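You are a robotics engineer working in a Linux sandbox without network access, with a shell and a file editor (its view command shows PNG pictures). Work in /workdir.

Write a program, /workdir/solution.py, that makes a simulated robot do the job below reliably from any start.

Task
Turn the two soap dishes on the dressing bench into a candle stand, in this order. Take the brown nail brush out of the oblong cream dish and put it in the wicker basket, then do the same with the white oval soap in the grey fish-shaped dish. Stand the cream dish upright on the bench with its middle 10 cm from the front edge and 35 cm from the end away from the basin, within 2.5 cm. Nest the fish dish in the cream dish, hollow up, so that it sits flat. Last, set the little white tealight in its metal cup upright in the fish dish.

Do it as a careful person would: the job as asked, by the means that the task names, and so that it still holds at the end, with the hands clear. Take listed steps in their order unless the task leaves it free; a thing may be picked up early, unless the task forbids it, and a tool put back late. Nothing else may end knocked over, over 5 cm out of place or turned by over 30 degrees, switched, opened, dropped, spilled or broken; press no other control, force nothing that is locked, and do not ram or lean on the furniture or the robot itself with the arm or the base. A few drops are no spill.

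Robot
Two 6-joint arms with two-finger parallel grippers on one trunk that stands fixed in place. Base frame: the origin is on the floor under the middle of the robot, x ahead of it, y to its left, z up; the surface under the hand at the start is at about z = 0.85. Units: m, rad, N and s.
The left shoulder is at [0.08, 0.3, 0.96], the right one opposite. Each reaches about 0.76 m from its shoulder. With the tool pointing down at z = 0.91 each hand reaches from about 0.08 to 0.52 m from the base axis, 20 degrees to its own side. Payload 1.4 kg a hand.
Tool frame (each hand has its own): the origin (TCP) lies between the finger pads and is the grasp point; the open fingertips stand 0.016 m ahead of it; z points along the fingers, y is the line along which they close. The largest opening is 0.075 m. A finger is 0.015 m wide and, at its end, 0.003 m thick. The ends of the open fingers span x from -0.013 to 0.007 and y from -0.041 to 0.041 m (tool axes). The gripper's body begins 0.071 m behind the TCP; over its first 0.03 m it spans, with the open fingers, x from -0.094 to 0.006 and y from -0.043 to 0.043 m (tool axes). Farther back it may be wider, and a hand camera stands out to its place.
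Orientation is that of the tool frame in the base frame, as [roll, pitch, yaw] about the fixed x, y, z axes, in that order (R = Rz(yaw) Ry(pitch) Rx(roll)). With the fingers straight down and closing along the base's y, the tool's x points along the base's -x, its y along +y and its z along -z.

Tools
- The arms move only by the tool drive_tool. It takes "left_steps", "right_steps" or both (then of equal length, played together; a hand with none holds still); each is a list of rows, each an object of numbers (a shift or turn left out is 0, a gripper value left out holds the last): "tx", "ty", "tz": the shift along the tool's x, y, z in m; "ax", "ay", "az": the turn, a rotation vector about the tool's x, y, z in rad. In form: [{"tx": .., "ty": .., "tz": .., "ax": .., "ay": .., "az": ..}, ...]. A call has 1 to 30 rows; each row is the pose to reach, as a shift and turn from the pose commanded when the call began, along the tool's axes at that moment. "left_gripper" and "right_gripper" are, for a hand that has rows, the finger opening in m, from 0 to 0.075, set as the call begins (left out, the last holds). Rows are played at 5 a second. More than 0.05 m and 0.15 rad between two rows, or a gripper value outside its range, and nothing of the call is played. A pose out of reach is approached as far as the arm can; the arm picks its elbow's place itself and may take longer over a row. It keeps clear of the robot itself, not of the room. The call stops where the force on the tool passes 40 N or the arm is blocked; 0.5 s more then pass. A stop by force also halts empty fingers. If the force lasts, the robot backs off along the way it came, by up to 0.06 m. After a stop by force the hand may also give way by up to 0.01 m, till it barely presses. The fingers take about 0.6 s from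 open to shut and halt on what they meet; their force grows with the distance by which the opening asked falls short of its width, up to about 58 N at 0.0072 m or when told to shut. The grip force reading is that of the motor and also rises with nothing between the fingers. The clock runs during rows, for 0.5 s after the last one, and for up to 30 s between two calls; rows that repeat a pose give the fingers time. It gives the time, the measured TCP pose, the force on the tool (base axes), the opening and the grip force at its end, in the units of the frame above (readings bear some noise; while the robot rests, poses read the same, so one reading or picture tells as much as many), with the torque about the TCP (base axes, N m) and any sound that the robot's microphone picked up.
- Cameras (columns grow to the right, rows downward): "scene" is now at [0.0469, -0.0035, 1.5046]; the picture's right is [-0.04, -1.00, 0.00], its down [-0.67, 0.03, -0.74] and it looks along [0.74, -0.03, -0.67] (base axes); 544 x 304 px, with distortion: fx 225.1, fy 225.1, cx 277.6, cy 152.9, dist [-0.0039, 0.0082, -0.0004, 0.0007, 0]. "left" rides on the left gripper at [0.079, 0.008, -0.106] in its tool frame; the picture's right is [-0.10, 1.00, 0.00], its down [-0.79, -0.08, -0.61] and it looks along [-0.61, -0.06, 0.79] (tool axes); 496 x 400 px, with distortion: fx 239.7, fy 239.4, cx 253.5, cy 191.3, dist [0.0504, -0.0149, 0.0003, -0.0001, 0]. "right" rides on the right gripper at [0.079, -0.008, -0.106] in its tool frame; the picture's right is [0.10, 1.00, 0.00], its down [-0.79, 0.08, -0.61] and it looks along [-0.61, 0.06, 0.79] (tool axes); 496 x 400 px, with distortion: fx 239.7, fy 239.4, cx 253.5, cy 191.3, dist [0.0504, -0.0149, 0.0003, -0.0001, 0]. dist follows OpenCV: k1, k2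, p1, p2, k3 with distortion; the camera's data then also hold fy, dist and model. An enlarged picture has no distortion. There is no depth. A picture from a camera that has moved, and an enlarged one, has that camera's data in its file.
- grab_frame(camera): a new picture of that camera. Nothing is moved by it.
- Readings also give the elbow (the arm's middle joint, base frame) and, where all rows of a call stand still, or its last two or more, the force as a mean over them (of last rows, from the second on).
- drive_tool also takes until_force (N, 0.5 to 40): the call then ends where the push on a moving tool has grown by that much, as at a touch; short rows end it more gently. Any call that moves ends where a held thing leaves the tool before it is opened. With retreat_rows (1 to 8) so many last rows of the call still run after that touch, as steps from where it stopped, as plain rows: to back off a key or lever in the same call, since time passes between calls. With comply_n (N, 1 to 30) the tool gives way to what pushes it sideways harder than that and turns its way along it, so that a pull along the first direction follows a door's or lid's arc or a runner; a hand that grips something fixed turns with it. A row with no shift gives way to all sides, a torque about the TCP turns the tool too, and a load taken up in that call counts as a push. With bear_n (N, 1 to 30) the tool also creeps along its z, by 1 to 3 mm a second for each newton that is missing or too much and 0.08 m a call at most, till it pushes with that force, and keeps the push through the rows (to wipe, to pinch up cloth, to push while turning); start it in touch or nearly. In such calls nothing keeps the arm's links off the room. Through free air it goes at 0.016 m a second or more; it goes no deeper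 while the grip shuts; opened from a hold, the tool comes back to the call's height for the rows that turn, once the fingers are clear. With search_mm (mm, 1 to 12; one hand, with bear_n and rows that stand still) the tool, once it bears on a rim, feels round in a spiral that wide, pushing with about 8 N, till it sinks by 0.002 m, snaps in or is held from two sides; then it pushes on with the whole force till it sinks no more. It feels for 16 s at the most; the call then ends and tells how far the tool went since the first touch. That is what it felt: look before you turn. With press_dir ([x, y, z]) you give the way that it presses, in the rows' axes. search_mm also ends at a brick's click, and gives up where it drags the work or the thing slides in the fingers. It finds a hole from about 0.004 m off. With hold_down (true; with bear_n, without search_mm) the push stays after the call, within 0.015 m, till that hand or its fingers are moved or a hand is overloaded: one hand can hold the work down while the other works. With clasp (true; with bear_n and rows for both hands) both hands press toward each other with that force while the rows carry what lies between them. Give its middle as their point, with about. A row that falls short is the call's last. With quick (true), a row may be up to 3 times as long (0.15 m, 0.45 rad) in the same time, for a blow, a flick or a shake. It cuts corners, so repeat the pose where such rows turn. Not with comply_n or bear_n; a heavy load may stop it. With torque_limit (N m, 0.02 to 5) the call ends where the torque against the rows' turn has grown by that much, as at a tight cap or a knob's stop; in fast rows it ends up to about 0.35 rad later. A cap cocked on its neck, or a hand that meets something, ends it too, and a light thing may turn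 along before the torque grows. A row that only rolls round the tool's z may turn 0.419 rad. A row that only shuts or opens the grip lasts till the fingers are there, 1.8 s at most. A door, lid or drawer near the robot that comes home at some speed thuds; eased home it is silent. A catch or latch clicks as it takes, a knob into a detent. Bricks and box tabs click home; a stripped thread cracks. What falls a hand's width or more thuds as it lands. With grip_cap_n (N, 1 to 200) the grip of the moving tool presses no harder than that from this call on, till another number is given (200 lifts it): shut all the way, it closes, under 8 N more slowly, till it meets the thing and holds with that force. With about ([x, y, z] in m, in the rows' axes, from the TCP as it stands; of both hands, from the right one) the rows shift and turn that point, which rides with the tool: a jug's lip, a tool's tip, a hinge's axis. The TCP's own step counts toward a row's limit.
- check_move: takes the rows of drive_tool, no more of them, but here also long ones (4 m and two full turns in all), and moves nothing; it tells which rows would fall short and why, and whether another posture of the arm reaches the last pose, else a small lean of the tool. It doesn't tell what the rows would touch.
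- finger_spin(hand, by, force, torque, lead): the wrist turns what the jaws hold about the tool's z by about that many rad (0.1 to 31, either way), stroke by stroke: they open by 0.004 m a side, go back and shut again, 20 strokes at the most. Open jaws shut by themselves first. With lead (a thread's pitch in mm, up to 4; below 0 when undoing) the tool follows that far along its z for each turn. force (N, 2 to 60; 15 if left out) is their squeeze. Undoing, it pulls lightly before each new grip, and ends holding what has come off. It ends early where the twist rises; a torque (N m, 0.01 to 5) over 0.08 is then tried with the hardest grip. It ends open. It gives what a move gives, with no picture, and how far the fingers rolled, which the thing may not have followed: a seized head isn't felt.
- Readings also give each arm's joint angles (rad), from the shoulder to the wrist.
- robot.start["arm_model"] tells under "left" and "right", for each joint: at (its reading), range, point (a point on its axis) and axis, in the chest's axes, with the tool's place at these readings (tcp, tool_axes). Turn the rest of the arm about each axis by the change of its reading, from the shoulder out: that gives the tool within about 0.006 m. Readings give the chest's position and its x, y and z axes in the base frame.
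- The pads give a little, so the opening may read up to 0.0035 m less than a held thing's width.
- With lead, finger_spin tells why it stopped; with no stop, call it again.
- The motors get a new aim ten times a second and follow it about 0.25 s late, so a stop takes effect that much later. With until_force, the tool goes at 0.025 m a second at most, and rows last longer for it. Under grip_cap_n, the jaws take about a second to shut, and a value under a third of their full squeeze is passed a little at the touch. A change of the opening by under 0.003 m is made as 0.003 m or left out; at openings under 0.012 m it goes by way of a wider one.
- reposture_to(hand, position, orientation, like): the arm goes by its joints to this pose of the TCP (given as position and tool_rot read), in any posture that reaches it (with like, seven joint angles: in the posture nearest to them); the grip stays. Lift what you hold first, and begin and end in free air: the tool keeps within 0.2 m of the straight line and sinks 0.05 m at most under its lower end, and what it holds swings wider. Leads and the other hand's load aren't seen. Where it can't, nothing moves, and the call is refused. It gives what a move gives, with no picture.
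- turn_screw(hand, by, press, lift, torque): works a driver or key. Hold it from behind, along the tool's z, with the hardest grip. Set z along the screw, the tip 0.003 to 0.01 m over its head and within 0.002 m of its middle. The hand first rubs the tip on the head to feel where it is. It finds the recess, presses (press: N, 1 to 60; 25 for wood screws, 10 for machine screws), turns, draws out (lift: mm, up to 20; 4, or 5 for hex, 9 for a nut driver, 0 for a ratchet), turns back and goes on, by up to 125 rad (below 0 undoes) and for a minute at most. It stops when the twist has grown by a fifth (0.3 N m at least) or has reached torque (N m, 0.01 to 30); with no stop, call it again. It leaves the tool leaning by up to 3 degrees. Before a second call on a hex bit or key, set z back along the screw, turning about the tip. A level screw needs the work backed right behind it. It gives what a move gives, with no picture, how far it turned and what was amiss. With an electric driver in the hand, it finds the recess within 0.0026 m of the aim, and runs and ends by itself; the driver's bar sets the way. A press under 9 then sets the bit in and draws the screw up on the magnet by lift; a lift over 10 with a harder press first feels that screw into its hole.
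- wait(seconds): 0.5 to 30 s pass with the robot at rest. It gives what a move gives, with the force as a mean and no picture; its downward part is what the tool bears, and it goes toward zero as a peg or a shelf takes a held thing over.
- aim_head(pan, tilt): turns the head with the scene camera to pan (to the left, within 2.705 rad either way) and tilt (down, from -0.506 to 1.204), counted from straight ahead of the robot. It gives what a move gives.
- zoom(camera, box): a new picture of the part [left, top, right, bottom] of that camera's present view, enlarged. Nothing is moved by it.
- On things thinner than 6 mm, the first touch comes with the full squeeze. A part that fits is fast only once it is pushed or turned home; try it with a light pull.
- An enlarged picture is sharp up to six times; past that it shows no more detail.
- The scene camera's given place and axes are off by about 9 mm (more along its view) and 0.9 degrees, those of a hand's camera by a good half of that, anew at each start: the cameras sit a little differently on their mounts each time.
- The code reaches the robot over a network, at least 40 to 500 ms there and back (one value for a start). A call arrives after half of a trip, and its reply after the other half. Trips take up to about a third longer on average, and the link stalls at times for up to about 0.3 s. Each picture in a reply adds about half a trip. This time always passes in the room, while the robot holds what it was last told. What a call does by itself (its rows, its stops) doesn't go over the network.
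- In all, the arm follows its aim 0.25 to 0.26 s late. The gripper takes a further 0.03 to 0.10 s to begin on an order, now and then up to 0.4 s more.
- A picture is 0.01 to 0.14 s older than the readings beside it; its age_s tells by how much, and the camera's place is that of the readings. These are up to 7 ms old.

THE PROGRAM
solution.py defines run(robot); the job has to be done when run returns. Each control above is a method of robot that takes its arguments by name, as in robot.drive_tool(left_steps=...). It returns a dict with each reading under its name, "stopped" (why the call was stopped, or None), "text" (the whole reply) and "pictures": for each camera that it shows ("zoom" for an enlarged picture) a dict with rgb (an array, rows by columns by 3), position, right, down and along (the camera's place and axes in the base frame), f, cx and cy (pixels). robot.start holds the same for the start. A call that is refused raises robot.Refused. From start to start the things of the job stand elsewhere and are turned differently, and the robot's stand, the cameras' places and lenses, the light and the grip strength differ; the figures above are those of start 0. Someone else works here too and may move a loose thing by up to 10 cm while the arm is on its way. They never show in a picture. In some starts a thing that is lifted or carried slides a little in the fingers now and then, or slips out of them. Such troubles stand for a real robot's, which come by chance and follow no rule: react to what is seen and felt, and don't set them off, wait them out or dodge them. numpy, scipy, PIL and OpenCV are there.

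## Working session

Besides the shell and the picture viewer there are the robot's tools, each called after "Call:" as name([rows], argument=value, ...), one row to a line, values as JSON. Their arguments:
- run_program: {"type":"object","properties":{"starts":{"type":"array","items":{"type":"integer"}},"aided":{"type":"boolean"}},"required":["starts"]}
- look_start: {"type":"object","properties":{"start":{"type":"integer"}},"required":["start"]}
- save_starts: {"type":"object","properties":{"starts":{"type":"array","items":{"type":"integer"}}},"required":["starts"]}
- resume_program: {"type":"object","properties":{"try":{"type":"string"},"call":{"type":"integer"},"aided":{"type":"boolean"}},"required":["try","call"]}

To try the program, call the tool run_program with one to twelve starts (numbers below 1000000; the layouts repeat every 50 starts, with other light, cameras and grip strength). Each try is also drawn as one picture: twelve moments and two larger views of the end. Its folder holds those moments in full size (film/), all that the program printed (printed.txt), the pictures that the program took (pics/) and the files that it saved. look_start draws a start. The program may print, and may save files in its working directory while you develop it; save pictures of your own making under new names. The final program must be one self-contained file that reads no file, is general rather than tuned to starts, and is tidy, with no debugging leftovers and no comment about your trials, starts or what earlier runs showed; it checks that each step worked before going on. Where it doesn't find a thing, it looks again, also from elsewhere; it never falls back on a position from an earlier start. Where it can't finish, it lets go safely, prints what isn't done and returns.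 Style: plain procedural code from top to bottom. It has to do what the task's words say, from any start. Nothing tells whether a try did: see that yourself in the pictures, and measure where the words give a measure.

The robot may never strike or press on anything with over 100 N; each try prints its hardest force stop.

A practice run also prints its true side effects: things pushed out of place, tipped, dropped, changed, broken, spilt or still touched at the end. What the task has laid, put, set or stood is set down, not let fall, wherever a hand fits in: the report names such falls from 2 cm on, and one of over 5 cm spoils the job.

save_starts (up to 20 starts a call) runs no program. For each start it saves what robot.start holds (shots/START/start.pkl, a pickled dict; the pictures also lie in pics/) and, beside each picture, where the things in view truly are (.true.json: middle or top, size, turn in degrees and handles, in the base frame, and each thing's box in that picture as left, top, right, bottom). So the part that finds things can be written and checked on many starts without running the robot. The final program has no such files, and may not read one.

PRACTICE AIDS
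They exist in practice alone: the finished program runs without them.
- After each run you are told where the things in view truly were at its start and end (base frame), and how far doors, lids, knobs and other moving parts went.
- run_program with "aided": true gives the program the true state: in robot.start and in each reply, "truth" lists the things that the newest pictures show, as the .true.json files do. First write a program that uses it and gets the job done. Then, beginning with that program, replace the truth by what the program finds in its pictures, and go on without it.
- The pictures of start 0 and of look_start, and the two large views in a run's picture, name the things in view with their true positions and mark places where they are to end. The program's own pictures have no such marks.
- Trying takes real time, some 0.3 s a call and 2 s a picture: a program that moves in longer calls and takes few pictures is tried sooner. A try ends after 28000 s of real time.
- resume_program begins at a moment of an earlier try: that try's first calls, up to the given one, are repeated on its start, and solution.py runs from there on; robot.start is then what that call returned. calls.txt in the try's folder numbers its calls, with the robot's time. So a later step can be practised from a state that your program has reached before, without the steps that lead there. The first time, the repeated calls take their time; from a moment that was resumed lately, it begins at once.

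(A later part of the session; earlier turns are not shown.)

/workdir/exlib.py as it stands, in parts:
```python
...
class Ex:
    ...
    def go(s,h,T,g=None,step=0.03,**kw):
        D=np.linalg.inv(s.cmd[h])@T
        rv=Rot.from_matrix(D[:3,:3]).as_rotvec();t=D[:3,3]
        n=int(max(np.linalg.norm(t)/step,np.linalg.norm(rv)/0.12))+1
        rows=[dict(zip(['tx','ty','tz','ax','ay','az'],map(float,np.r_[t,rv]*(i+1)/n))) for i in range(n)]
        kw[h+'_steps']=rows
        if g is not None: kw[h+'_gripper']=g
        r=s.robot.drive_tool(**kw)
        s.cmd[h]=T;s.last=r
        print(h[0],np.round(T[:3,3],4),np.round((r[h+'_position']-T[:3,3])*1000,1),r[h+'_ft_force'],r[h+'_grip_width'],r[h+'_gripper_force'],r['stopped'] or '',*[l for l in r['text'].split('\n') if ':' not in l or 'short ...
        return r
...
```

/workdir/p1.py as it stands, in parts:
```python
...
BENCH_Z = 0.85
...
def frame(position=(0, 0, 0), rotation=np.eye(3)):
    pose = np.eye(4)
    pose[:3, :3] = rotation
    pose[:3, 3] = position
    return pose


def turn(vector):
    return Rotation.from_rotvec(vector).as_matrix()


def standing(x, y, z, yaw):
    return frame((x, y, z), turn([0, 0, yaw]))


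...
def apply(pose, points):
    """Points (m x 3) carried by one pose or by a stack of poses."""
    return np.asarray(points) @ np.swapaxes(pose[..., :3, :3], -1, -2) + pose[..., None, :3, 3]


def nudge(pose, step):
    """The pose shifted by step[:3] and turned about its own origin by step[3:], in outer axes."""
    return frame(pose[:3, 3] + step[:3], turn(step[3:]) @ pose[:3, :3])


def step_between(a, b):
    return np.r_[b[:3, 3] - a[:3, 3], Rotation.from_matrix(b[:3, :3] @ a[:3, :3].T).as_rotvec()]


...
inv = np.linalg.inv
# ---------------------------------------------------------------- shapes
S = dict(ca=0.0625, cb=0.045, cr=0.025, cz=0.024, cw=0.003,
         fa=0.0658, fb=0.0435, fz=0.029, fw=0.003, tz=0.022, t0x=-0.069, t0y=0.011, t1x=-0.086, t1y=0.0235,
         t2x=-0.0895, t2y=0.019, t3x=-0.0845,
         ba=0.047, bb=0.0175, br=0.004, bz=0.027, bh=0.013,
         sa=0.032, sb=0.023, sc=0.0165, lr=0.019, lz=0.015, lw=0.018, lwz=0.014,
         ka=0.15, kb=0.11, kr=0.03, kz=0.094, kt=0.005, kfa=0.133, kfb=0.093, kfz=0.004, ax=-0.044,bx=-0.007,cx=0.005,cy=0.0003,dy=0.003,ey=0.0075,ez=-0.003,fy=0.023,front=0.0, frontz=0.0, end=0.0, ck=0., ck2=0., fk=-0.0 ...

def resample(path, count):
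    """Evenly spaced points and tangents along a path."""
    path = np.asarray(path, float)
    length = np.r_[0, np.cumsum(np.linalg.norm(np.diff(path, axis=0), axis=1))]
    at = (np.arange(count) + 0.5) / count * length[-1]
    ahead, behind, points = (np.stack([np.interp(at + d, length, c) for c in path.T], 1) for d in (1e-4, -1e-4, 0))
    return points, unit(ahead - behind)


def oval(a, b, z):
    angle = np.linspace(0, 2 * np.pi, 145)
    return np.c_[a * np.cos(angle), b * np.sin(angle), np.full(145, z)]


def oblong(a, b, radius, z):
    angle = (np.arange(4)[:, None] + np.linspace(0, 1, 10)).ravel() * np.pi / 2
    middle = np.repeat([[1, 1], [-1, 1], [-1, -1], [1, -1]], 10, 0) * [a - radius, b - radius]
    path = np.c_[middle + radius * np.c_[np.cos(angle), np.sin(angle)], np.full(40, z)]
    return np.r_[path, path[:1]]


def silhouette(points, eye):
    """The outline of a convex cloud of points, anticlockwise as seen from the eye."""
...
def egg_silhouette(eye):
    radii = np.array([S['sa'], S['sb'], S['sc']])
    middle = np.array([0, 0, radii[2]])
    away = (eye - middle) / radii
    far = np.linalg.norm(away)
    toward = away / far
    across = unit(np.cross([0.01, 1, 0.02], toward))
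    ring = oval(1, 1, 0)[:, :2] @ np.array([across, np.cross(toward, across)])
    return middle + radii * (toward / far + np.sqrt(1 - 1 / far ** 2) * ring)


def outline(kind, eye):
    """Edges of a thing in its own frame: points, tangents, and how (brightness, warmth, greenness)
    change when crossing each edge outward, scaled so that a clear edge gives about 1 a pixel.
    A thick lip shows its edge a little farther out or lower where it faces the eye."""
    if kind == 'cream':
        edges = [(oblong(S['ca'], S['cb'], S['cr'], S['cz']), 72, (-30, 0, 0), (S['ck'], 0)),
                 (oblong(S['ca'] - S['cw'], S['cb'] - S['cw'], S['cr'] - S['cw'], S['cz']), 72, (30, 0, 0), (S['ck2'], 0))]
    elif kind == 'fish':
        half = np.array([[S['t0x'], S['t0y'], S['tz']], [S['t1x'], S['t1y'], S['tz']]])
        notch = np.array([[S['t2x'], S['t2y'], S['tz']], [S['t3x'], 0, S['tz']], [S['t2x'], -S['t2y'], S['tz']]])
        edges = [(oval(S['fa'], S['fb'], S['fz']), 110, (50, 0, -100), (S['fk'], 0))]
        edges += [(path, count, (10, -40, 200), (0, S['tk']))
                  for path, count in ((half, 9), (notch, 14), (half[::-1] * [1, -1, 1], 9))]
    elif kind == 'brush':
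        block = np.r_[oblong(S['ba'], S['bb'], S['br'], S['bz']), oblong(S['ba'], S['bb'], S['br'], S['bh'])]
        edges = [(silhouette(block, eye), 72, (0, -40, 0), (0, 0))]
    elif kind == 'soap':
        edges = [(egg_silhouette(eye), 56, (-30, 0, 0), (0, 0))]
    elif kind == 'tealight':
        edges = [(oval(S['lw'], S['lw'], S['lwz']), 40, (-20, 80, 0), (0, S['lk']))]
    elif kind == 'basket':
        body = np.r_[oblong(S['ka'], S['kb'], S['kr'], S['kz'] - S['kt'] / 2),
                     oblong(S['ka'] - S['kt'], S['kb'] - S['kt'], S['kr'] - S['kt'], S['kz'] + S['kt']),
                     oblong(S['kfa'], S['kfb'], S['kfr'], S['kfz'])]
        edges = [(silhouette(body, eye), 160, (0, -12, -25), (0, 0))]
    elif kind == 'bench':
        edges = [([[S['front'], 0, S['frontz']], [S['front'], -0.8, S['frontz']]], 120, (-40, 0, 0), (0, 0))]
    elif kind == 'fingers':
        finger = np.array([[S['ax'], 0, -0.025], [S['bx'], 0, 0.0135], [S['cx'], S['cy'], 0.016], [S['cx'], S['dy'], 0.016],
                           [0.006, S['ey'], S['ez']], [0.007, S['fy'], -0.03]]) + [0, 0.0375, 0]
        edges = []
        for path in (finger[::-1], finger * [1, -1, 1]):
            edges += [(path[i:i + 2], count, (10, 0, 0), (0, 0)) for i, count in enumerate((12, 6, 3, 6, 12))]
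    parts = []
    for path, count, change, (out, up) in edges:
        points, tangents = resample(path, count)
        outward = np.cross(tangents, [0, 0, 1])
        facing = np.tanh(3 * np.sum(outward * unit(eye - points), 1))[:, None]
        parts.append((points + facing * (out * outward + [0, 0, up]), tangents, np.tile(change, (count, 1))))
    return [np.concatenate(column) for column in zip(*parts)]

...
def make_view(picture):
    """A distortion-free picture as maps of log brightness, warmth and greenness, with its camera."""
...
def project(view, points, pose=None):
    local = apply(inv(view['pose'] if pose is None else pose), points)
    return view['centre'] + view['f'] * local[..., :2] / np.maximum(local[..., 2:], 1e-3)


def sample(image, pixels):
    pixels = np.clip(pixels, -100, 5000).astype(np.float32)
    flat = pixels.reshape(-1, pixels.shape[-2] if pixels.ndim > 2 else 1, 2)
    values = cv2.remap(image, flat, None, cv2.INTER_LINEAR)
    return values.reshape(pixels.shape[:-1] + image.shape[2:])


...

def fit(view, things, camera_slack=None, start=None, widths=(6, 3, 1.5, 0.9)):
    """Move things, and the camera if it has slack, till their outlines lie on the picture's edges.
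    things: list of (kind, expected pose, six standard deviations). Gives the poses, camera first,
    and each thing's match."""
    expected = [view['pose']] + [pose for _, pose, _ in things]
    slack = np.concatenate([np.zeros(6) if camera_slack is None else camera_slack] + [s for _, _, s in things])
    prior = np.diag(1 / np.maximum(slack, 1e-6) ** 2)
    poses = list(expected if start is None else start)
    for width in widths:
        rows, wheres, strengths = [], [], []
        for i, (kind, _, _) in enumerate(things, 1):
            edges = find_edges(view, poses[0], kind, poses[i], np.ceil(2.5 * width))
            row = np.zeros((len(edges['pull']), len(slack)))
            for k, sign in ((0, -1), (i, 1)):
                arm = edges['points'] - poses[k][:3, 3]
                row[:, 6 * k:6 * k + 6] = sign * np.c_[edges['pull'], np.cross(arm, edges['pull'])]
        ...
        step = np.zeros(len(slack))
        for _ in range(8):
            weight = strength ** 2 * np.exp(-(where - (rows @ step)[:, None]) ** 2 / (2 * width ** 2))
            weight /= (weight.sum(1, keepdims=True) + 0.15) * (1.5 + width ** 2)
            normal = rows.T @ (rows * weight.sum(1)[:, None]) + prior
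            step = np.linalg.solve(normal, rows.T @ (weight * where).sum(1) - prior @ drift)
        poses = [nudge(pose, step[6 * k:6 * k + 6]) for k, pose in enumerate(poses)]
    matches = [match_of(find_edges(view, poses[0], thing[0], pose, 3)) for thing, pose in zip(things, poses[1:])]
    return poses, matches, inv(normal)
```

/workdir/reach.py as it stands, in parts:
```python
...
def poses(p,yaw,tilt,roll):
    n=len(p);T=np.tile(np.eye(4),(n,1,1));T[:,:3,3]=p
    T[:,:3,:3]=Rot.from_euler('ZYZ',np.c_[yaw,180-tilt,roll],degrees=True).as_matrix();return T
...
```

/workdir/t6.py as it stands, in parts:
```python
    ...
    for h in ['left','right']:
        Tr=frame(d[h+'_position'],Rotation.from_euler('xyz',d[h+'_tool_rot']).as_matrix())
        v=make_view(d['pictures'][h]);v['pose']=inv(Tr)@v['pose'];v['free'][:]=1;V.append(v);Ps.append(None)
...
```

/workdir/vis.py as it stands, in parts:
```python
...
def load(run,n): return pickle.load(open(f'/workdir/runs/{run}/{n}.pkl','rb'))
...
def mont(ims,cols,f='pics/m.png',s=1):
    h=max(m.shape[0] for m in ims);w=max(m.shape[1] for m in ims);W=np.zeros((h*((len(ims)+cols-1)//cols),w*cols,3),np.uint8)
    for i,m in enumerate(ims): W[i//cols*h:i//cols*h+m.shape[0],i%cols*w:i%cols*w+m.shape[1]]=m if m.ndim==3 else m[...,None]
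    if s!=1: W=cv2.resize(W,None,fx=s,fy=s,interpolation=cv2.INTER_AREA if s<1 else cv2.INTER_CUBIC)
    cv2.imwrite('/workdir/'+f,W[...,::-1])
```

View /workdir/pics/m.png

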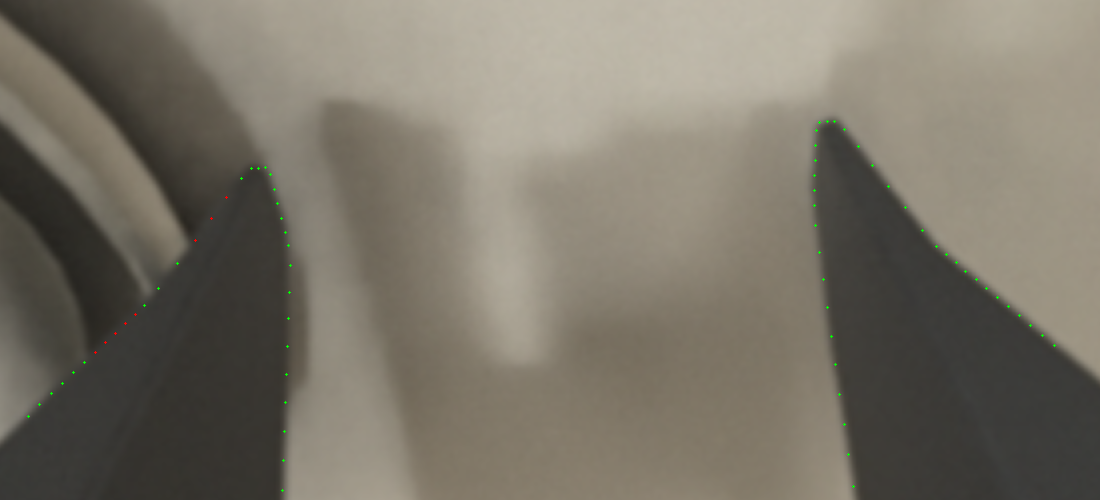

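```bash
cd /workdir; export OMP_NUM_THREADS=1 OPENBLAS_NUM_THREADS=1; cp p1.py p1_param.py; python3 - <<'E'
s=open('p1.py').read()
a=s.index("S = dict(ca=");b=s.index("def resample")
s=s[:a]+'''# A thing's frame has its origin under its middle, x along its length (the fish's tail at -x) and z up.

EDGE_HEIGHT = dict(cream=0.024, fish=0.029, brush=0.02, soap=0.017, tealight=0.016, basket=0.09)
SYMMETRY = dict(cream=np.pi, fish=2 * np.pi, brush=np.pi, soap=np.pi, tealight=0.0, basket=np.pi)
CREAM_FLOOR, FISH_FLOOR, BASKET_FLOOR = 0.010, 0.004, 0.008


'''+s[b:]
s=s.replace("""    radii = np.array([S['sa'], S['sb'], S['sc']])
    middle = np.array([0, 0, radii[2]])""","""    radii = np.array([0.0325, 0.0238, 0.0175])
    middle = np.array([0, 0, 0.017])""")
a=s.index("    if kind == 'cream':\n        edges");b=s.index("    parts = []\n")
s=s[:a]+'''    if kind == 'cream':
        edges = [(oblong(0.0623, 0.0449, 0.0254, 0.024), 72, (-30, 0, 0), (0.0004, 0)),
                 (oblong(0.0593, 0.0419, 0.0224, 0.024), 72, (30, 0, 0), (-0.0004, 0))]
    elif kind == 'fish':
        side = np.array([[-0.069, 0.0118, 0.0236], [-0.086, 0.0245, 0.0236]])
        notch = np.array([[-0.0894, 0.019, 0.0236], [-0.0847, 0, 0.0236], [-0.0894, -0.019, 0.0236]])
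        edges = [(oval(0.0655, 0.0445, 0.030), 110, (50, 0, -100), (-0.0009, 0))]
        edges += [(path, count, (10, -40, 200), (0, -0.0028))
                  for path, count in ((side, 9), (notch, 14), (side[::-1] * [1, -1, 1], 9))]
    elif kind == 'brush':
        block = np.r_[oblong(0.047, 0.0178, 0.004, 0.0254), oblong(0.047, 0.0178, 0.004, 0.0128)]
        edges = [(silhouette(block, eye), 72, (0, -40, 0), (0, 0))]
    elif kind == 'soap':
        edges = [(egg_silhouette(eye), 56, (-30, 0, 0), (0, 0))]
    elif kind == 'tealight':
        edges = [(oval(0.0182, 0.0182, 0.0163), 40, (-20, 80, 0), (0, 0.0006))]
    elif kind == 'basket':
        body = np.r_[oblong(0.148, 0.1052, 0.033, 0.093), oblong(0.143, 0.1002, 0.028, 0.1006),
                     oblong(0.1323, 0.0924, 0.0235, 0.0067)]
        edges = [(silhouette(body, eye), 160, (0, -12, -25), (0, 0))]
    elif kind == 'bench':
        edges = [([[0, 0, -0.003], [0, -0.8, -0.003]], 120, (-40, 0, 0), (0, 0))]
    else:
        finger = np.array([[-0.0352, 0.0375, -0.025], [-0.0086, 0.0375, 0.0135], [0.0047, 0.0375, 0.016],
                           [0.0047, 0.0404, 0.016], [0.006, 0.0442, -0.012], [0.007, 0.0506, -0.03]])
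        edges = [(path[i:i + 2], count, (10, 0, 0), (0, 0))
                 for path in (finger[::-1], finger * [1, -1, 1]) for i, count in enumerate((12, 8, 3, 8, 12))]
'''+s[b:]
s=s.replace("def fit(view, things, camera_slack=None,","def fit(view, things, camera_spread=None,")
s=s.replace("""    slack = np.concatenate([np.zeros(6) if camera_slack is None else camera_slack] + [s for _, _, s in things])
    prior = np.diag(1 / np.maximum(slack, 1e-6) ** 2)
""","""    slack = np.concatenate([np.zeros(6)] + [s for _, _, s in things])
    prior = np.diag(1 / np.maximum(slack, 1e-6) ** 2)
    if camera_spread is not None:
        prior[:6, :6] = inv(camera_spread + 1e-12 * np.eye(6))
""").replace("if it has slack","if its covariance is given").replace("""    and each thing's match.""","""    each thing's match and the camera's remaining covariance.""").replace("return poses, matches, inv(normal)","return poses, matches, inv(normal)[:6, :6]")
s+='''

def plan_view(view, low, high, z, pitch):
    """The picture laid flat on the plane at height z: maps and visibility over a grid of x and y."""
    xs, ys = np.arange(low[0], high[0], pitch), np.arange(low[1], high[1], pitch)
    grid = np.dstack(np.meshgrid(xs, ys, [z], indexing='ij'))
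    pixels = project(view, grid)
    return xs, ys, sample(view['maps'], pixels), sample(view['free'], pixels) > 0.99


def search(view, kind, foot, low, high, keep=4):
    """Look for a thing standing at height foot anywhere in a rectangle. Gives (match, pose), best first."""
    pitch, margin = (0.004, 60) if kind == 'basket' else (0.0015, 70)
    z = foot + EDGE_HEIGHT[kind]
    xs, ys, maps, free = plan_view(view, np.array(low) - margin * pitch, np.array(high) + margin * pitch, z, pitch)
    free = cv2.erode(free.astype(np.uint8), np.ones((5, 5), np.uint8)).astype(np.float32)
    slope_x, slope_y = np.gradient(cv2.GaussianBlur(maps, (0, 0), 0.8), axis=(0, 1))
    eye, middle = view['pose'][:3, 3], (np.array(low) + high) / 2
    rows, columns = len(xs) - 2 * margin, len(ys) - 2 * margin
    responses, best, best_yaw = {}, np.full((rows, columns), -1.0), np.zeros((rows, columns))
    for yaw in np.arange(0, SYMMETRY[kind] + 0.01, np.radians(7.5)):
        pose = standing(*middle, foot, yaw)
        points, tangents, change = (part[::2] for part in outline(kind, apply(inv(pose), [eye])[0]))
        rays = [apply(pose, points + k * tangents) - eye for k in (0, 1e-4)]
        flat, ahead = (eye[:2] + ray[:, :2] * (z - eye[2]) / ray[:, 2:] for ray in rays)
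        sectors = np.round(np.arctan2(*(ahead - flat).T[::-1]) / np.pi * 8 - 4).astype(int) % 16
        cells = np.clip(np.round((flat - middle) / pitch).astype(int) + margin, 0, 2 * margin)
        total = np.zeros((rows, columns), np.float32)
        for (i, j), sector, weights in zip(cells, sectors, change.astype(np.float32)):
            key = (sector, weights.tobytes())
            if key not in responses:
                gx, gy = slope_x @ weights, slope_y @ weights
                across = np.maximum(gx * np.cos(sector * np.pi / 8) + gy * np.sin(sector * np.pi / 8), 0)
                response = free * across ** 4 / (gx * gx + gy * gy + 0.1) ** 2
                responses[key] = cv2.blur(cv2.dilate(response.astype(np.float32), np.ones((3, 3), np.uint8)), (3, 3))
            total += responses[key][i:i + rows, j:j + columns]
        best_yaw[total > best] = yaw
        best = np.maximum(best, total)
    found = []
    for _ in range(keep):
        i, j = np.unravel_index(best.argmax(), best.shape)
        guess = standing(xs[i + margin], ys[j + margin], foot, best_yaw[i, j])
        best[max(i - 6, 0):i + 7, max(j - 6, 0):j + 7] = -1
        slack = np.array([0.02, 0.02, 0, 0, 0, 0.3 if SYMMETRY[kind] else 0])
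        poses, [(match, seen)], _ = fit(view, [(kind, guess, slack)], widths=(4, 2.5, 1.5, 0.9))
        found.append((match * min(1, seen / 0.8), poses[1]))
    return sorted(found, key=lambda hit: -hit[0])


def find_bench_corner(view):
    """The corner between the bench's front edge and its free end, as a frame with x pointing back along the top."""
    pitch = 0.001
    xs, ys, maps, free = plan_view(view, (0.15, -0.15), (0.95, 0.65), BENCH_Z - 0.002, pitch)
    light = np.where(free, cv2.GaussianBlur(maps[..., 0], (0, 0), 1.0), np.nan)

    def lines(slope, stations, middle, slants):
        """For each offset, the step that shows along most of a straight line, and that line's slant."""
        steps = []
        for slant in slants:
            cuts = np.array([np.roll(slope[:, j], -int(round(slant * (j - middle)))) for j in stations])
            known = np.isfinite(cuts)
            ranked = np.sort(np.where(known, cuts, np.inf), 0)
            count = known.sum(0)
            typical = np.take_along_axis(ranked, (0.3 * count).astype(int)[None], 0)[0]
            steps.append(np.where(count > 0.4 * len(stations), typical, 0))
        return np.max(steps, 0), slants[np.argmax(steps, 0)]

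    middle = int((0.05 - ys[0]) / pitch)
    step, slant = lines(np.gradient(light, axis=0), range(0, 2 * middle, 4), middle, np.arange(-0.1, 0.1, 0.004))
    step[xs > 0.6] = 0
    if step.max() < 0.008:
        return None
    i = np.flatnonzero((step > max(0.008, 0.2 * step.max())) & (step == cv2.dilate(step, np.ones((15, 1)))[:, 0]))[-1]
    yaw = -np.arctan(slant[i])
    across = np.gradient(np.nan_to_num(light), axis=1).astype(np.float32)
    across = np.where(np.isfinite(cv2.blur(light, (1, 1)) + np.gradient(light, axis=1)), -cv2.blur(across, (1, 15)), np.nan)
    stations = range(i + 15, min(i + 420, len(xs)), 4)
    end_step, _ = lines(across.T, stations, i, np.tan(yaw) + np.arange(-0.03, 0.031, 0.004))
    end_step[ys < 0.15] = 0
    if end_step.max() < 0.002:
        return None
    j = int(end_step.argmax())
    return standing(xs[i] + slant[i] * (ys[j] - 0.05), ys[j], BENCH_Z, yaw)
'''
open('p1.py','w').write(s)
E
cat > t7.py <<'E'
import p1 as P,time
from p1 import *
from dbg import *
D=pickle.load(open('D2.pkl','rb'))
for run,n,c,r,things,p,m,C in D:
    if n not in('s_l','s_r','left_1','right_1'): continue
    v=make_view(c);v['pose']=p[0];o=[]
    for (k,T,_),mm in zip(things,m):
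        if k=='bench':
            if n=='s_l': B=find_bench_corner(v);o.append('bench %s'%(None if B is None else (step_between(T,B)[[0,1,5]]*1000).round()))
            continue
        if n[0]!='s' and mm[1]<0.7: continue
        t=time.time();lo,hi=((0.3,-0.45),(0.8,0.45)) if n[0]=='s' else (T[:2,3]-0.12,T[:2,3]+0.12)
        f=search(v,k,T[2,3],lo,hi);d=[np.linalg.norm(h[1][:2,3]-T[:2,3]) for h in f]
        good=[h[0] for h,x in zip(f,d) if x<0.006];bad=[h[0] for h,x in zip(f,d) if x>=0.006]
        o.append('%s(%.1f) %.2f/%.2f %.0fmm %.1fs'%(k[:4],mm[1],max(good+[0]),max(bad+[0]),d[0]*1000,time.time()-t))
    print(run[9:],n,' | '.join(o))
E
python3 t7.py
```

```text
0 s_l crea(0.7) 0.00/0.60 323mm 0.8s | fish(1.0) 0.75/0.59 0mm 0.9s | brus(1.0) 0.79/0.64 1mm 0.4s | soap(1.0) 0.98/0.59 0mm 0.4s | teal(0.0) 0.00/0.68 312mm 0.3s | bench None | bask(0.7) 0.69/0.43 0mm 0.2s
0 s_r crea(1.0) 0.91/0.59 0mm 0.7s | fish(0.5) 0.00/0.57 127mm 0.9s | brus(1.0) 0.82/0.58 0mm 0.4s | soap(0.7) 0.00/0.66 212mm 0.4s | teal(1.0) 0.97/0.71 0mm 0.3s | bask(0.7) 0.68/0.43 0mm 0.2s
0 left_1 fish(1.0) 0.69/0.42 0mm 0.2s | soap(1.0) 0.97/0.55 0mm 0.1s
0 right_1 crea(1.0) 0.63/0.36 1mm 0.2s | brus(1.0) 0.69/0.45 1mm 0.1s | teal(1.0) 0.92/0.19 1mm 0.1s
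3 s_l crea(1.0) 0.88/0.62 0mm 0.7s | fish(1.0) 0.78/0.60 1mm 1.0s | brus(1.0) 0.85/0.71 0mm 0.4s | soap(1.0) 0.98/0.74 0mm 0.4s | teal(1.0) 0.98/0.71 0mm 0.3s | bench [  0. 118.  -0.] | bask(0.8) 0.77/0.42 1mm 0.2s
3 s_r crea(1.0) 0.88/0.64 0mm 0.6s | fish(1.0) 0.74/0.59 1mm 0.8s | brus(1.0) 0.85/0.58 1mm 0.3s | soap(1.0) 0.98/0.70 0mm 0.3s | teal(1.0) 0.98/0.78 1mm 0.2s | bask(0.6) 0.57/0.40 1mm 0.1s
3 left_1 fish(1.0) 0.79/0.40 0mm 0.2s | brus(0.8) 0.81/0.56 0mm 0.1s | soap(1.0) 0.93/0.39 0mm 0.1s
3 right_1 crea(1.0) 0.69/0.00 0mm 0.1s | fish(0.8) 0.82/0.39 0mm 0.2s | brus(1.0) 0.80/0.53 0mm 0.1s | soap(1.0) 0.67/0.00 2mm 0.1s | teal(1.0) 0.96/0.78 1mm 0.1s
14 s_l crea(0.7) 0.00/0.60 325mm 0.5s | fish(1.0) 0.67/0.52 1mm 0.9s | brus(1.0) 0.83/0.65 1mm 0.4s | soap(1.0) 0.99/0.62 0mm 0.4s | teal(0.0) 0.00/0.82 351mm 0.2s | bench None | bask(0.7) 0.63/0.36 0mm 0.1s
14 s_r crea(1.0) 0.91/0.60 0mm 0.6s | fish(0.2) 0.00/0.57 296mm 0.7s | brus(1.0) 0.83/0.48 0mm 0.3s | soap(0.0) 0.00/0.62 248mm 0.3s | teal(1.0) 0.97/0.77 0mm 0.2s | bask(0.4) 0.39/0.35 0mm 0.1s
14 left_1 fish(1.0) 0.81/0.41 0mm 0.2s | soap(1.0) 0.87/0.40 1mm 0.1s
14 right_1 crea(1.0) 0.71/0.39 0mm 0.1s | fish(1.0) 0.90/0.52 1mm 0.2s | brus(1.0) 0.71/0.57 0mm 0.1s | soap(1.0) 0.71/0.33 3mm 0.1s
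```

```bash
cd /workdir; export OMP_NUM_THREADS=1 OPENBLAS_NUM_THREADS=1; cat > t8.py <<'E'
import p1 as P,time
from p1 import *
from dbg import *
np.set_printoptions(linewidth=220,suppress=True,precision=3)
D=pickle.load(open('D2.pkl','rb'))
PR=dict(cream=[oblong(0.055,0.038,0.02,0.02)],fish=[oval(0.058,0.038,0.024),oval(0.004,0.008,0.026)+[-0.078,0,0]],brush=[oblong(0.035,0.01,0.005,0.026),oblong(0.06,0.034,0.01,0.02)],soap=[oval(0.015,0.01,0.025)],tealight=[oval(0.011,0.011,0.016)],basket=[oblong(0.14,0.098,0.03,0.095)])
st={};ims=[]
for run,n,c,r,things,p,m,C in D:
    v=make_view(c);v['pose']=p[0]
    for (k,_,_),T,mm in zip(things,p[1:],m):
        if k=='bench':
            if n=='s_l':
                xs,ys,maps,free=plan_view(v,T[:2,3]+[0.02,-0.012],T[:2,3]+[0.4,0.0125],0.848,0.001)
                print(run,np.round(np.median(np.diff(maps[free.all(1)][...,0],axis=1),0)*1000))
                print(run,np.round(np.median(np.diff(maps[free.all(1)][...,1],axis=1),0)*1000))
                xs,ys,maps,free=plan_view(v,T[:2,3]+[-0.06,-0.15],T[:2,3]+[0.5,0.2],0.848,0.001)
                ims.append(np.clip(150+maps[::-1,::-1,0]*400,0,255).astype(np.uint8))
            continue
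        if mm[1]<0.9: continue
        for i,pr in enumerate(PR[k]):
            u=project(v,apply(T,resample(pr,40)[0]));st.setdefault((k,i,n[0]=='s'),[]).append(np.median(sample(v['maps'],u),0))
for k in sorted(st): print(k,len(st[k]),np.min(st[k],0),np.max(st[k],0))
mont(ims,3)
E
python3 t8.py
```

```text
008_start0 [  0.   1.   1.   1.  -3.  -9. -16. -20. -20. -19. -11.  -3.   1.   4.   6.   7.   6.   4.   3.   3.   2.   2.   2.   1.]
008_start0 [-0. -0.  0.  1.  2.  2.  2.  2.  2.  1.  1.  0.  0.  0.  0. -0. -0. -0. -0. -0. -0. -0. -0. -0.]
008_start3 [  1.   1.   2.   0.  -6. -15. -21. -20. -20. -15.  -2.   4.   4.   5.   7.   7.   7.   5.   3.   2.   2.   2.   2.   2.]
008_start3 [-0.  0.  1.  1.  2.  2.  2.  2.  1.  0. -0. -0.  0.  0.  0. -0. -0. -0. -0. -0. -0. -0. -0. -0.]
008_start14 [  0.   1.   1.  -1. -10. -20. -23. -24. -27. -11.   5.   8.   6.   8.   9.   9.   6.   3.   3.   2.   1.   1.   2.   2.]
008_start14 [ 0.  0.  1.  1.  2.  2.  2.  1. -0. -1. -1.  0.  1.  1.  0. -0. -0. -0.  0.  0.  0.  0.  0.  0.]
('basket', 0, True) 1 [-0.448  0.448  0.066] [-0.448  0.448  0.066]
('brush', 0, False) 41 [-0.806  0.168  0.024] [-0.382  0.216  0.034]
('brush', 0, True) 9 [-0.647  0.178  0.026] [-0.549  0.212  0.033]
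('brush', 1, False) 41 [-0.558 -0.024  0.006] [0.15  0.108 0.033]
('brush', 1, True) 9 [-0.434  0.002  0.   ] [-0.231  0.064  0.03 ]
('cream', 0, False) 40 [-0.63   0.033  0.025] [-0.244  0.122  0.035]
('cream', 0, True) 7 [-0.438  0.05   0.028] [-0.361  0.077  0.032]
('fish', 0, False) 21 [-0.638 -0.017  0.007] [-0.095  0.049  0.011]
('fish', 0, True) 6 [-0.475  0.001  0.007] [-0.376  0.024  0.01 ]
('fish', 1, False) 21 [-0.455  0.037 -0.02 ] [-0.088  0.104 -0.011]
('fish', 1, True) 6 [-0.336  0.061 -0.019] [-0.261  0.078 -0.017]
('soap', 0, False) 31 [-0.078 -0.076 -0.006] [0.258 0.008 0.   ]
('soap', 0, True) 7 [-0.653 -0.052 -0.008] [0.122 0.327 0.046]
('tealight', 0, False) 28 [ 0.029 -0.127 -0.013] [ 0.3   -0.085 -0.009]
('tealight', 0, True) 6 [ 0.001 -0.108 -0.014] [ 0.08  -0.088 -0.011]
```

View /workdir/pics/m.png

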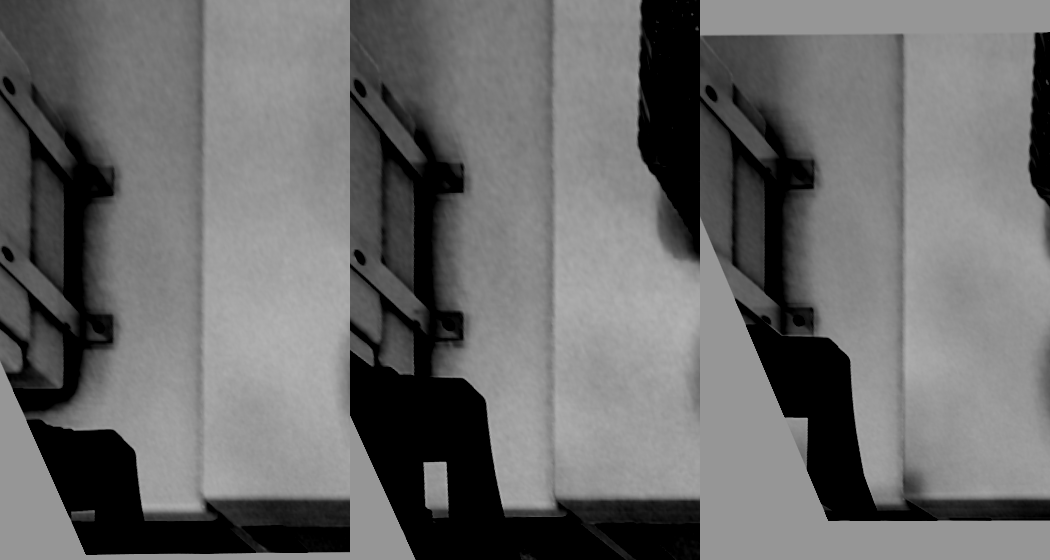

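```bash
cd /workdir; export OMP_NUM_THREADS=1 OPENBLAS_NUM_THREADS=1; python3 - <<'E'
s=open('p1.py').read()
a=s.index("def find_bench_corner")
s=s[:a]+'''def straight_steps(slope, stations, middle, slants):
    """For each row of a slope map, the step that shows along most of a straight line through it, and the line's slant."""
    steps = []
    for slant in slants:
        cuts = np.array([np.roll(slope[:, j], -int(round(slant * (j - middle)))) for j in stations])
        count = np.isfinite(cuts).sum(0)
        typical = np.take_along_axis(np.sort(cuts, 0), (0.3 * count).astype(int)[None], 0)[0]
        steps.append(np.where(count > 0.5 * len(stations), typical, 0))
    step = np.max(steps, 0)
    return step * (step == cv2.dilate(step, np.ones((15, 1)))[:, 0]), slants[np.argmax(steps, 0)]


def find_bench_corner(view):
    """The corner of the bench top between its front edge and the end away from the basin,
    as a frame with x pointing to the back. None if either edge does not show."""
    pitch = 0.001
    xs, ys, maps, free = plan_view(view, (0.15, -0.2), (0.95, 0.65), BENCH_Z - 0.002, pitch)
    light = np.where(free, cv2.GaussianBlur(maps[..., 0], (0, 0), 1.2), np.nan)
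    step, slant = straight_steps(np.gradient(light, axis=0), range(0, 500, 4), 250, np.arange(-0.1, 0.1, 0.004))
    fronts = np.flatnonzero((step > 0.012) & (xs < 0.6))
    if not len(fronts):
        return None
    i = fronts[-1]
    yaw = -np.arctan(slant[i])
    light[cv2.dilate(maps[..., 1], np.ones((9, 9))) > 0.2] = np.nan
    step, _ = straight_steps(-np.gradient(light, axis=1).T, range(i + 15, min(i + 380, len(xs)), 3), i,
                             np.tan(yaw) + np.arange(-0.032, 0.033, 0.004))
    ends = np.flatnonzero((step > 0.005) & (ys > 0.15))
    if not len(ends):
        return None
    return standing(xs[i] + slant[i] * (ys[ends[0]] - ys[250]), ys[ends[0]] + 0.004, BENCH_Z, yaw)
'''
s=s.replace('''def search(view''','''def has_colour(view, kind, pose):
    """Whether the picture has the thing's own brightness, warmth and greenness where it would be."""
    patches = dict(
        cream=[(oblong(0.056, 0.039, 0.02, 0.022), (-1.0, -0.02, 0.012), (0.1, 0.16, 0.06))],
        fish=[(oval(0.058, 0.038, 0.025), (-1.0, -0.06, 0.002), (0.15, 0.1, 0.02)),
              (oval(0.004, 0.008, 0.026) + [-0.078, 0, 0], (-0.9, 0.0, -0.04), (0.1, 0.16, -0.004))],
        brush=[(oblong(0.035, 0.01, 0.005, 0.026), (-1.3, 0.12, 0.01), (-0.1, 0.3, 0.048)),
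               (oblong(0.06, 0.034, 0.01, 0.02), (-1.2, -0.1, -0.1), (0.4, 0.2, 0.045))],
        soap=[(oval(0.015, 0.01, 0.025), (-0.25, -0.1, -0.014), (0.6, 0.03, 0.006))],
        tealight=[(oval(0.011, 0.011, 0.016), (-0.35, -0.2, -0.025), (0.6, -0.05, -0.002))],
        basket=[(oblong(0.14, 0.098, 0.03, 0.095), (-1.2, 0.25, 0.03), (0.1, 0.7, 0.12))])[kind]
    for path, low, high in patches:
        pixels = project(view, apply(pose, resample(path, 40)[0]))
        free = sample(view['free'], pixels) > 0.99
        if free.sum() > 5:
            colour = np.median(sample(view['maps'], pixels[free]), 0)
            if (colour < low).any() or (colour > high).any():
                return False
    return True


def search(view''')
s=s.replace("""    eye, middle = view['pose'][:3, 3], (np""","""    if kind != 'basket':
        free *= cv2.blur(maps[..., 1], (7, 7)) < 0.27
    eye, middle = view['pose'][:3, 3], (np""")
s=s.replace("""        found.append((match * min(1, seen / 0.8), poses[1]))""","""        found.append((match * min(1, seen / 0.8) * has_colour(view, kind, poses[1]), poses[1]))""")
open('p1.py','w').write(s)
E
python3 t7.py | cut -c1-250 | sed 's/ [0-9.]*s//g'
cat > p2.py <<'E'

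# ---------------------------------------------------------------- the arms

SHOULDER = np.array([0.06, 0.3, 0.96])
UPPER_ARM, FOREARM, ELBOW_BEND = 0.264, np.hypot(0.06, 0.245), np.arctan2(0.06, 0.245)
JOINT_POINTS = np.array([[0, 0, 0], [0.02, 0, 0], [0.02, 0, 0.264], [-0.04, 0, 0.509], [-0.04, 0, 0.5829], [-0.04, 0, 0.5829]])
JOINT_LOW = np.array([-2.5, -1.5, 0.5, -1.52, 0.08, -2.03])
JOINT_HIGH = np.array([2.5, 2.0, 3.0, 1.52, 3.06, 2.03])
HEAD = np.array([0.04, 0.0, 1.49])
FULL_OPENING = 0.075


def tool_pose(position, heading, tilt, roll=0.0):
    """A tool that points down, leaned by tilt toward heading, and rolled about its fingers. Takes arrays too."""
    angles = np.stack(np.broadcast_arrays(heading, np.pi - tilt, roll), -1)
    pose = np.tile(np.eye(4), angles.shape[:-1] + (1, 1))
    pose[..., :3, :3] = Rotation.from_euler('ZYZ', angles).as_matrix()
    pose[..., :3, 3] = position
    return pose


def forward(side, joints):
    axes = np.array([[0, 0, -side], [0, 1, 0], [0, 1, 0], [0, 1, 0], [-side, 0, 0], [0, 0, -side]])
    pose = frame(SHOULDER * [1, side, 1])
    for point, rotation in zip(JOINT_POINTS, turn(axes * joints[:, None])):
        pose = pose @ frame(point - rotation @ point, rotation)
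    return pose @ frame((0.004, 0, 0.7493))


def backward(side, pose):
    """Joint angles for one pose or a stack of them, and by how much each lies within the arm's stretch."""
    axes = pose[..., :3, :3]
    wrist = pose[..., :3, 3] - 0.044 * axes[..., 0] - 0.1664 * axes[..., 2] - SHOULDER * [1, side, 1]
    heading = np.arctan2(wrist[..., 1], wrist[..., 0])
    cos, sin = np.cos(heading)[..., None], np.sin(heading)[..., None]
    ahead, aside = cos * axes[..., 0, :] + sin * axes[..., 1, :], cos * axes[..., 1, :] - sin * axes[..., 0, :]
    pitch = np.arctan2(ahead[..., 2], axes[..., 2, 2]) % (2 * np.pi)
    out = np.hypot(wrist[..., 0], wrist[..., 1]) - 0.02 - 0.0739 * np.sin(pitch)
    up = wrist[..., 2] - 0.0739 * np.cos(pitch)
    span = np.hypot(out, up)
    bend = np.arccos(np.clip((span ** 2 - UPPER_ARM ** 2 - FOREARM ** 2) / (2 * UPPER_ARM * FOREARM), -1, 1))
    shoulder = np.arctan2(out, up) - np.arctan2(FOREARM * np.sin(bend), UPPER_ARM + FOREARM * np.cos(bend))
    joints = np.stack([-side * heading, shoulder, bend + ELBOW_BEND, pitch - shoulder - bend - ELBOW_BEND,
                       np.pi / 2 + side * np.arcsin(np.clip(aside[..., 2], -1, 1)),
                       -side * np.arctan2(aside[..., 0], aside[..., 1])], -1)
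    return joints, UPPER_ARM + FOREARM - span


def new_arm(name, reading):
    """An arm's state. Its error holds what the hand camera has shown to be wrong with the readings: six joint
    offsets, a shift and turn of the arm against the head camera's picture of the room, and a shift of the tool."""
    arm = dict(name=name, side=1 if name == 'left' else -1, error=np.zeros(15), mount=None, held=None,
               spread=np.diag(np.repeat([0.03, 0.03, 0.012, 0.016, 0.005], 3) ** 2))
    take_reading(arm, reading)
    arm['command'] = arm['read']
    return arm


def take_reading(arm, reading):
    name = arm['name']
    arm['read'] = frame(reading[name + '_position'], Rotation.from_euler('xyz', reading[name + '_tool_rot']).as_matrix())
    arm['opening'] = reading[name + '_grip_width']


def room_shift(error):
    return nudge(frame(HEAD), error[6:12]) @ frame(-HEAD)


def true_pose(arm, joints, error=None):
    error = arm['error'] if error is None else error
    return room_shift(error) @ forward(arm['side'], joints + error[:6]) @ frame(error[12:])


def joints_now(arm):
    return backward(arm['side'], arm['read'])[0]


def where(arm):
    return true_pose(arm, joints_now(arm))


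def joints_for(arm, pose):
    """The joint readings that put the tool truly at these poses, and the reach to spare (below 0: out of reach)."""
    joints, spare = backward(arm['side'], inv(room_shift(arm['error'])) @ pose @ frame(-arm['error'][12:]))
    joints = joints - arm['error'][:6]
    room = np.minimum(joints - JOINT_LOW, JOINT_HIGH - joints)
    room[..., 2] = np.where(spare > 0.001, room[..., 2] * 0.7, spare * 10 - 0.1)
    return joints, room.min(-1) * 0.1


def drive(robot, arm, commands, **options):
    """Play commanded poses, one a row. Gives False where the robot stopped short."""
    for first in range(0, len(commands), 30):
        rows = []
        for pose in commands[first:first + 30]:
            relative = inv(arm['command']) @ pose
            numbers = np.r_[relative[:3, 3], Rotation.from_matrix(relative[:3, :3]).as_rotvec()]
            rows.append(dict(zip(('tx', 'ty', 'tz', 'ax', 'ay', 'az'), map(float, numbers))))
        reply = robot.drive_tool(**{arm['name'] + '_steps': rows}, **options)
        take_reading(arm, reply)
        arm['command'] = pose
        if reply['stopped'] or 'out of reach' in reply['text']:
            arm['command'] = arm['read']
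            return False
    return True


def blend(a, b, share):
    return nudge(a, share * step_between(a, b))


def follow(robot, arm, path, speed=0.15, lag=np.zeros(6), **options):
    """Move smoothly through a list of joint readings, easing in and out. lag is added to the last command."""
    poses = [forward(arm['side'], joints) for joints in [joints_now(arm)] + list(path)]
    first_lag = step_between(poses[0], arm['command'])
    steps = np.array([step_between(a, b) for a, b in zip(poses, poses[1:])])
    rows = np.maximum(np.linalg.norm(steps[:, :3], axis=1) / (0.2 * speed), np.linalg.norm(steps[:, 3:], axis=1) / 0.11)
    rows = np.r_[0, np.cumsum(rows + 1e-6)]
    count = int(1.2 * rows[-1]) + 2
    commands = []
    for share in np.arange(1, count + 1) / count:
        share -= 0.2 * np.sin(2 * np.pi * share) / (2 * np.pi)
        at = np.interp(share * rows[-1], rows, np.arange(len(rows)))
        i = min(int(at), len(poses) - 2)
        commands.append(nudge(blend(poses[i], poses[i + 1], at - i), (1 - share) * first_lag + share * lag))
    return drive(robot, arm, commands, **options)


def straight(arm, start, end):
    """Joint readings along the straight line between two true poses, and the least reach to spare."""
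    count = 2 + int(np.abs(step_between(start, end) / np.repeat([0.015, 0.1], 3)).max())
    joints, spare = joints_for(arm, np.array([blend(start, end, (i + 1) / count) for i in range(count)]))
    return np.clip(joints, JOINT_LOW - 0.01, JOINT_HIGH + 0.01), spare.min()


def glide(robot, arm, pose, speed=0.08, keep_lag=False, **options):
    """A straight move. With keep_lag the command stays as far ahead of the tool as it is now."""
    lag = step_between(arm['read'], arm['command']) if keep_lag else np.zeros(6)
    return follow(robot, arm, straight(arm, where(arm), pose)[0], speed, lag, **options)


def settle(robot, arm, pose, tolerance=0.0012, tries=3):
    """Make up for the joints' friction: add what the tool misses a pose by to the command."""
    wanted = forward(arm['side'], np.clip(joints_for(arm, pose)[0], JOINT_LOW - 0.01, JOINT_HIGH + 0.01))
    for _ in range(tries):
        miss = step_between(arm['read'], wanted)
        if np.linalg.norm(miss[:3]) < tolerance and np.linalg.norm(miss[3:]) < 0.025:
            break
        lag = np.clip(step_between(wanted, arm['command']) + miss * np.repeat([1, 0.6], 3),
                      -np.repeat([0.011, 0.04], 3), np.repeat([0.011, 0.04], 3))
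        if not drive(robot, arm, [blend(arm['command'], nudge(wanted, lag), share) for share in (0.5, 1)]):
            return False
    return True


def set_fingers(robot, arm, opening, squeeze=200, rows=3):
    return drive(robot, arm, [arm['command']] * rows, grip_cap_n=squeeze, **{arm['name'] + '_gripper': float(opening)})

# ---------------------------------------------------------------- the hand cameras

def hand_view(robot, arm):
    """A picture of the hand's camera, placed where the camera is believed to be."""
    view = make_view(robot.grab_frame(camera=arm['name'])['pictures'][arm['name']])
    view['pose'] = where(arm) @ arm['mount']
    return view


def calibrate_mount(robot, arm):
    """Find where the camera sits on the hand from the outline of the open fingers."""
    view = make_view(robot.grab_frame(camera=arm['name'])['pictures'][arm['name']])
    view['pose'] = inv(arm['read']) @ view['pose']
    view['free'][:] = 1
    poses, [(match, _)], _ = fit(view, [('fingers', np.eye(4), np.zeros(6))], np.diag(np.repeat([0.005, 0.007], 3) ** 2),
                                 widths=(10, 6, 3, 1.5, 1))
    arm['mount'] = poses[0] if match > 0.6 else view['pose']
    return match > 0.6


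def camera_doubt(arm):
    """How the camera's pose follows the arm's error, and that error's covariance after one more move."""
    joints = joints_now(arm)
    camera = true_pose(arm, joints) @ arm['mount']
    slopes = np.array([step_between(camera, true_pose(arm, joints, arm['error'] + 1e-5 * e) @ arm['mount'])
                       for e in np.eye(15)]).T / 1e-5
    return slopes, arm['spread'] + np.diag(np.repeat([0.002, 0.004, 0.0015, 0.0, 0.0005], 3) ** 2)


def learn_from(arm, camera, remaining):
    """Correct the arm's error so that its camera is where a picture shows it to be."""
    slopes, spread = camera_doubt(arm)
    gain = spread @ slopes.T @ inv(slopes @ spread @ slopes.T)
    for _ in range(2):
        arm['error'] = arm['error'] + gain @ step_between(where(arm) @ arm['mount'], camera)
    arm['spread'] = spread - gain @ slopes @ spread + gain @ remaining @ gain.T
E
```

```text
0_l crea(0.7) 0.75/0.00 0mm | fish(1.0) 0.75/0.54 0mm | brus(1.0) 0.79/0.66 1mm |oap(1.0) 0.98/0.00 0mm | teal(0.0) 0.00/0.33 439mm | bench [  -1. -235.   -0.] | bask(0.7) 0.69/0.43 0mm
0_r crea(1.0) 0.91/0.55 0mm | fish(0.5) 0.00/0.00 277mm | brus(1.0) 0.83/0.68 0mm |oap(0.7) 0.80/0.00 0mm | teal(1.0) 0.97/0.00 0mm | bask(0.7) 0.68/0.43 0mm
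0 left_1 fish(1.0) 0.69/0.42 0mm |oap(1.0) 0.97/0.00 0mm
0 right_1 crea(1.0) 0.63/0.36 1mm | brus(1.0) 0.69/0.45 1mm | teal(1.0) 0.92/0.00 1mm
3_l crea(1.0) 0.88/0.58 0mm | fish(1.0) 0.78/0.60 1mm | brus(1.0) 0.85/0.69 0mm |oap(1.0) 0.98/0.00 0mm | teal(1.0) 0.98/0.57 0mm | bench [   0. -232.   -0.] | bask(0.8) 0.77/0.42 1mm
3_r crea(1.0) 0.88/0.58 0mm | fish(1.0) 0.74/0.56 1mm | brus(1.0) 0.85/0.71 1mm |oap(1.0) 0.98/0.00 0mm | teal(1.0) 0.98/0.00 1mm | bask(0.6) 0.57/0.40 1mm
3 left_1 fish(1.0) 0.79/0.40 0mm | brus(0.8) 0.81/0.56 0mm |oap(1.0) 0.93/0.00 0mm
3 right_1 crea(1.0) 0.69/0.00 0mm | fish(0.8) 0.82/0.00 0mm | brus(1.0) 0.80/0.53 0mm |oap(1.0) 0.67/0.00 2mm | teal(1.0) 0.96/0.00 1mm
14_l crea(0.7) 0.79/0.00 0mm | fish(1.0) 0.67/0.50 1mm | brus(1.0) 0.83/0.64 1mm |oap(1.0) 0.99/0.00 0mm | teal(0.0) 0.00/0.49 395mm | bench [   0. -246.   -0.] | bask(0.7) 0.63/0.36 0mm
14_r crea(1.0) 0.91/0.54 0mm | fish(0.2) 0.00/0.00 277mm | brus(1.0) 0.83/0.58 0mm |oap(0.0) 0.00/0.00 289mm | teal(1.0) 0.97/0.00 0mm | bask(0.4) 0.39/0.35 0mm
14 left_1 fish(1.0) 0.81/0.41 0mm |oap(1.0) 0.87/0.29 1mm
14 right_1 crea(1.0) 0.71/0.39 0mm | fish(1.0) 0.90/0.00 1mm | brus(1.0) 0.71/0.57 0mm |oap(1.0) 0.71/0.33 3mm
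```

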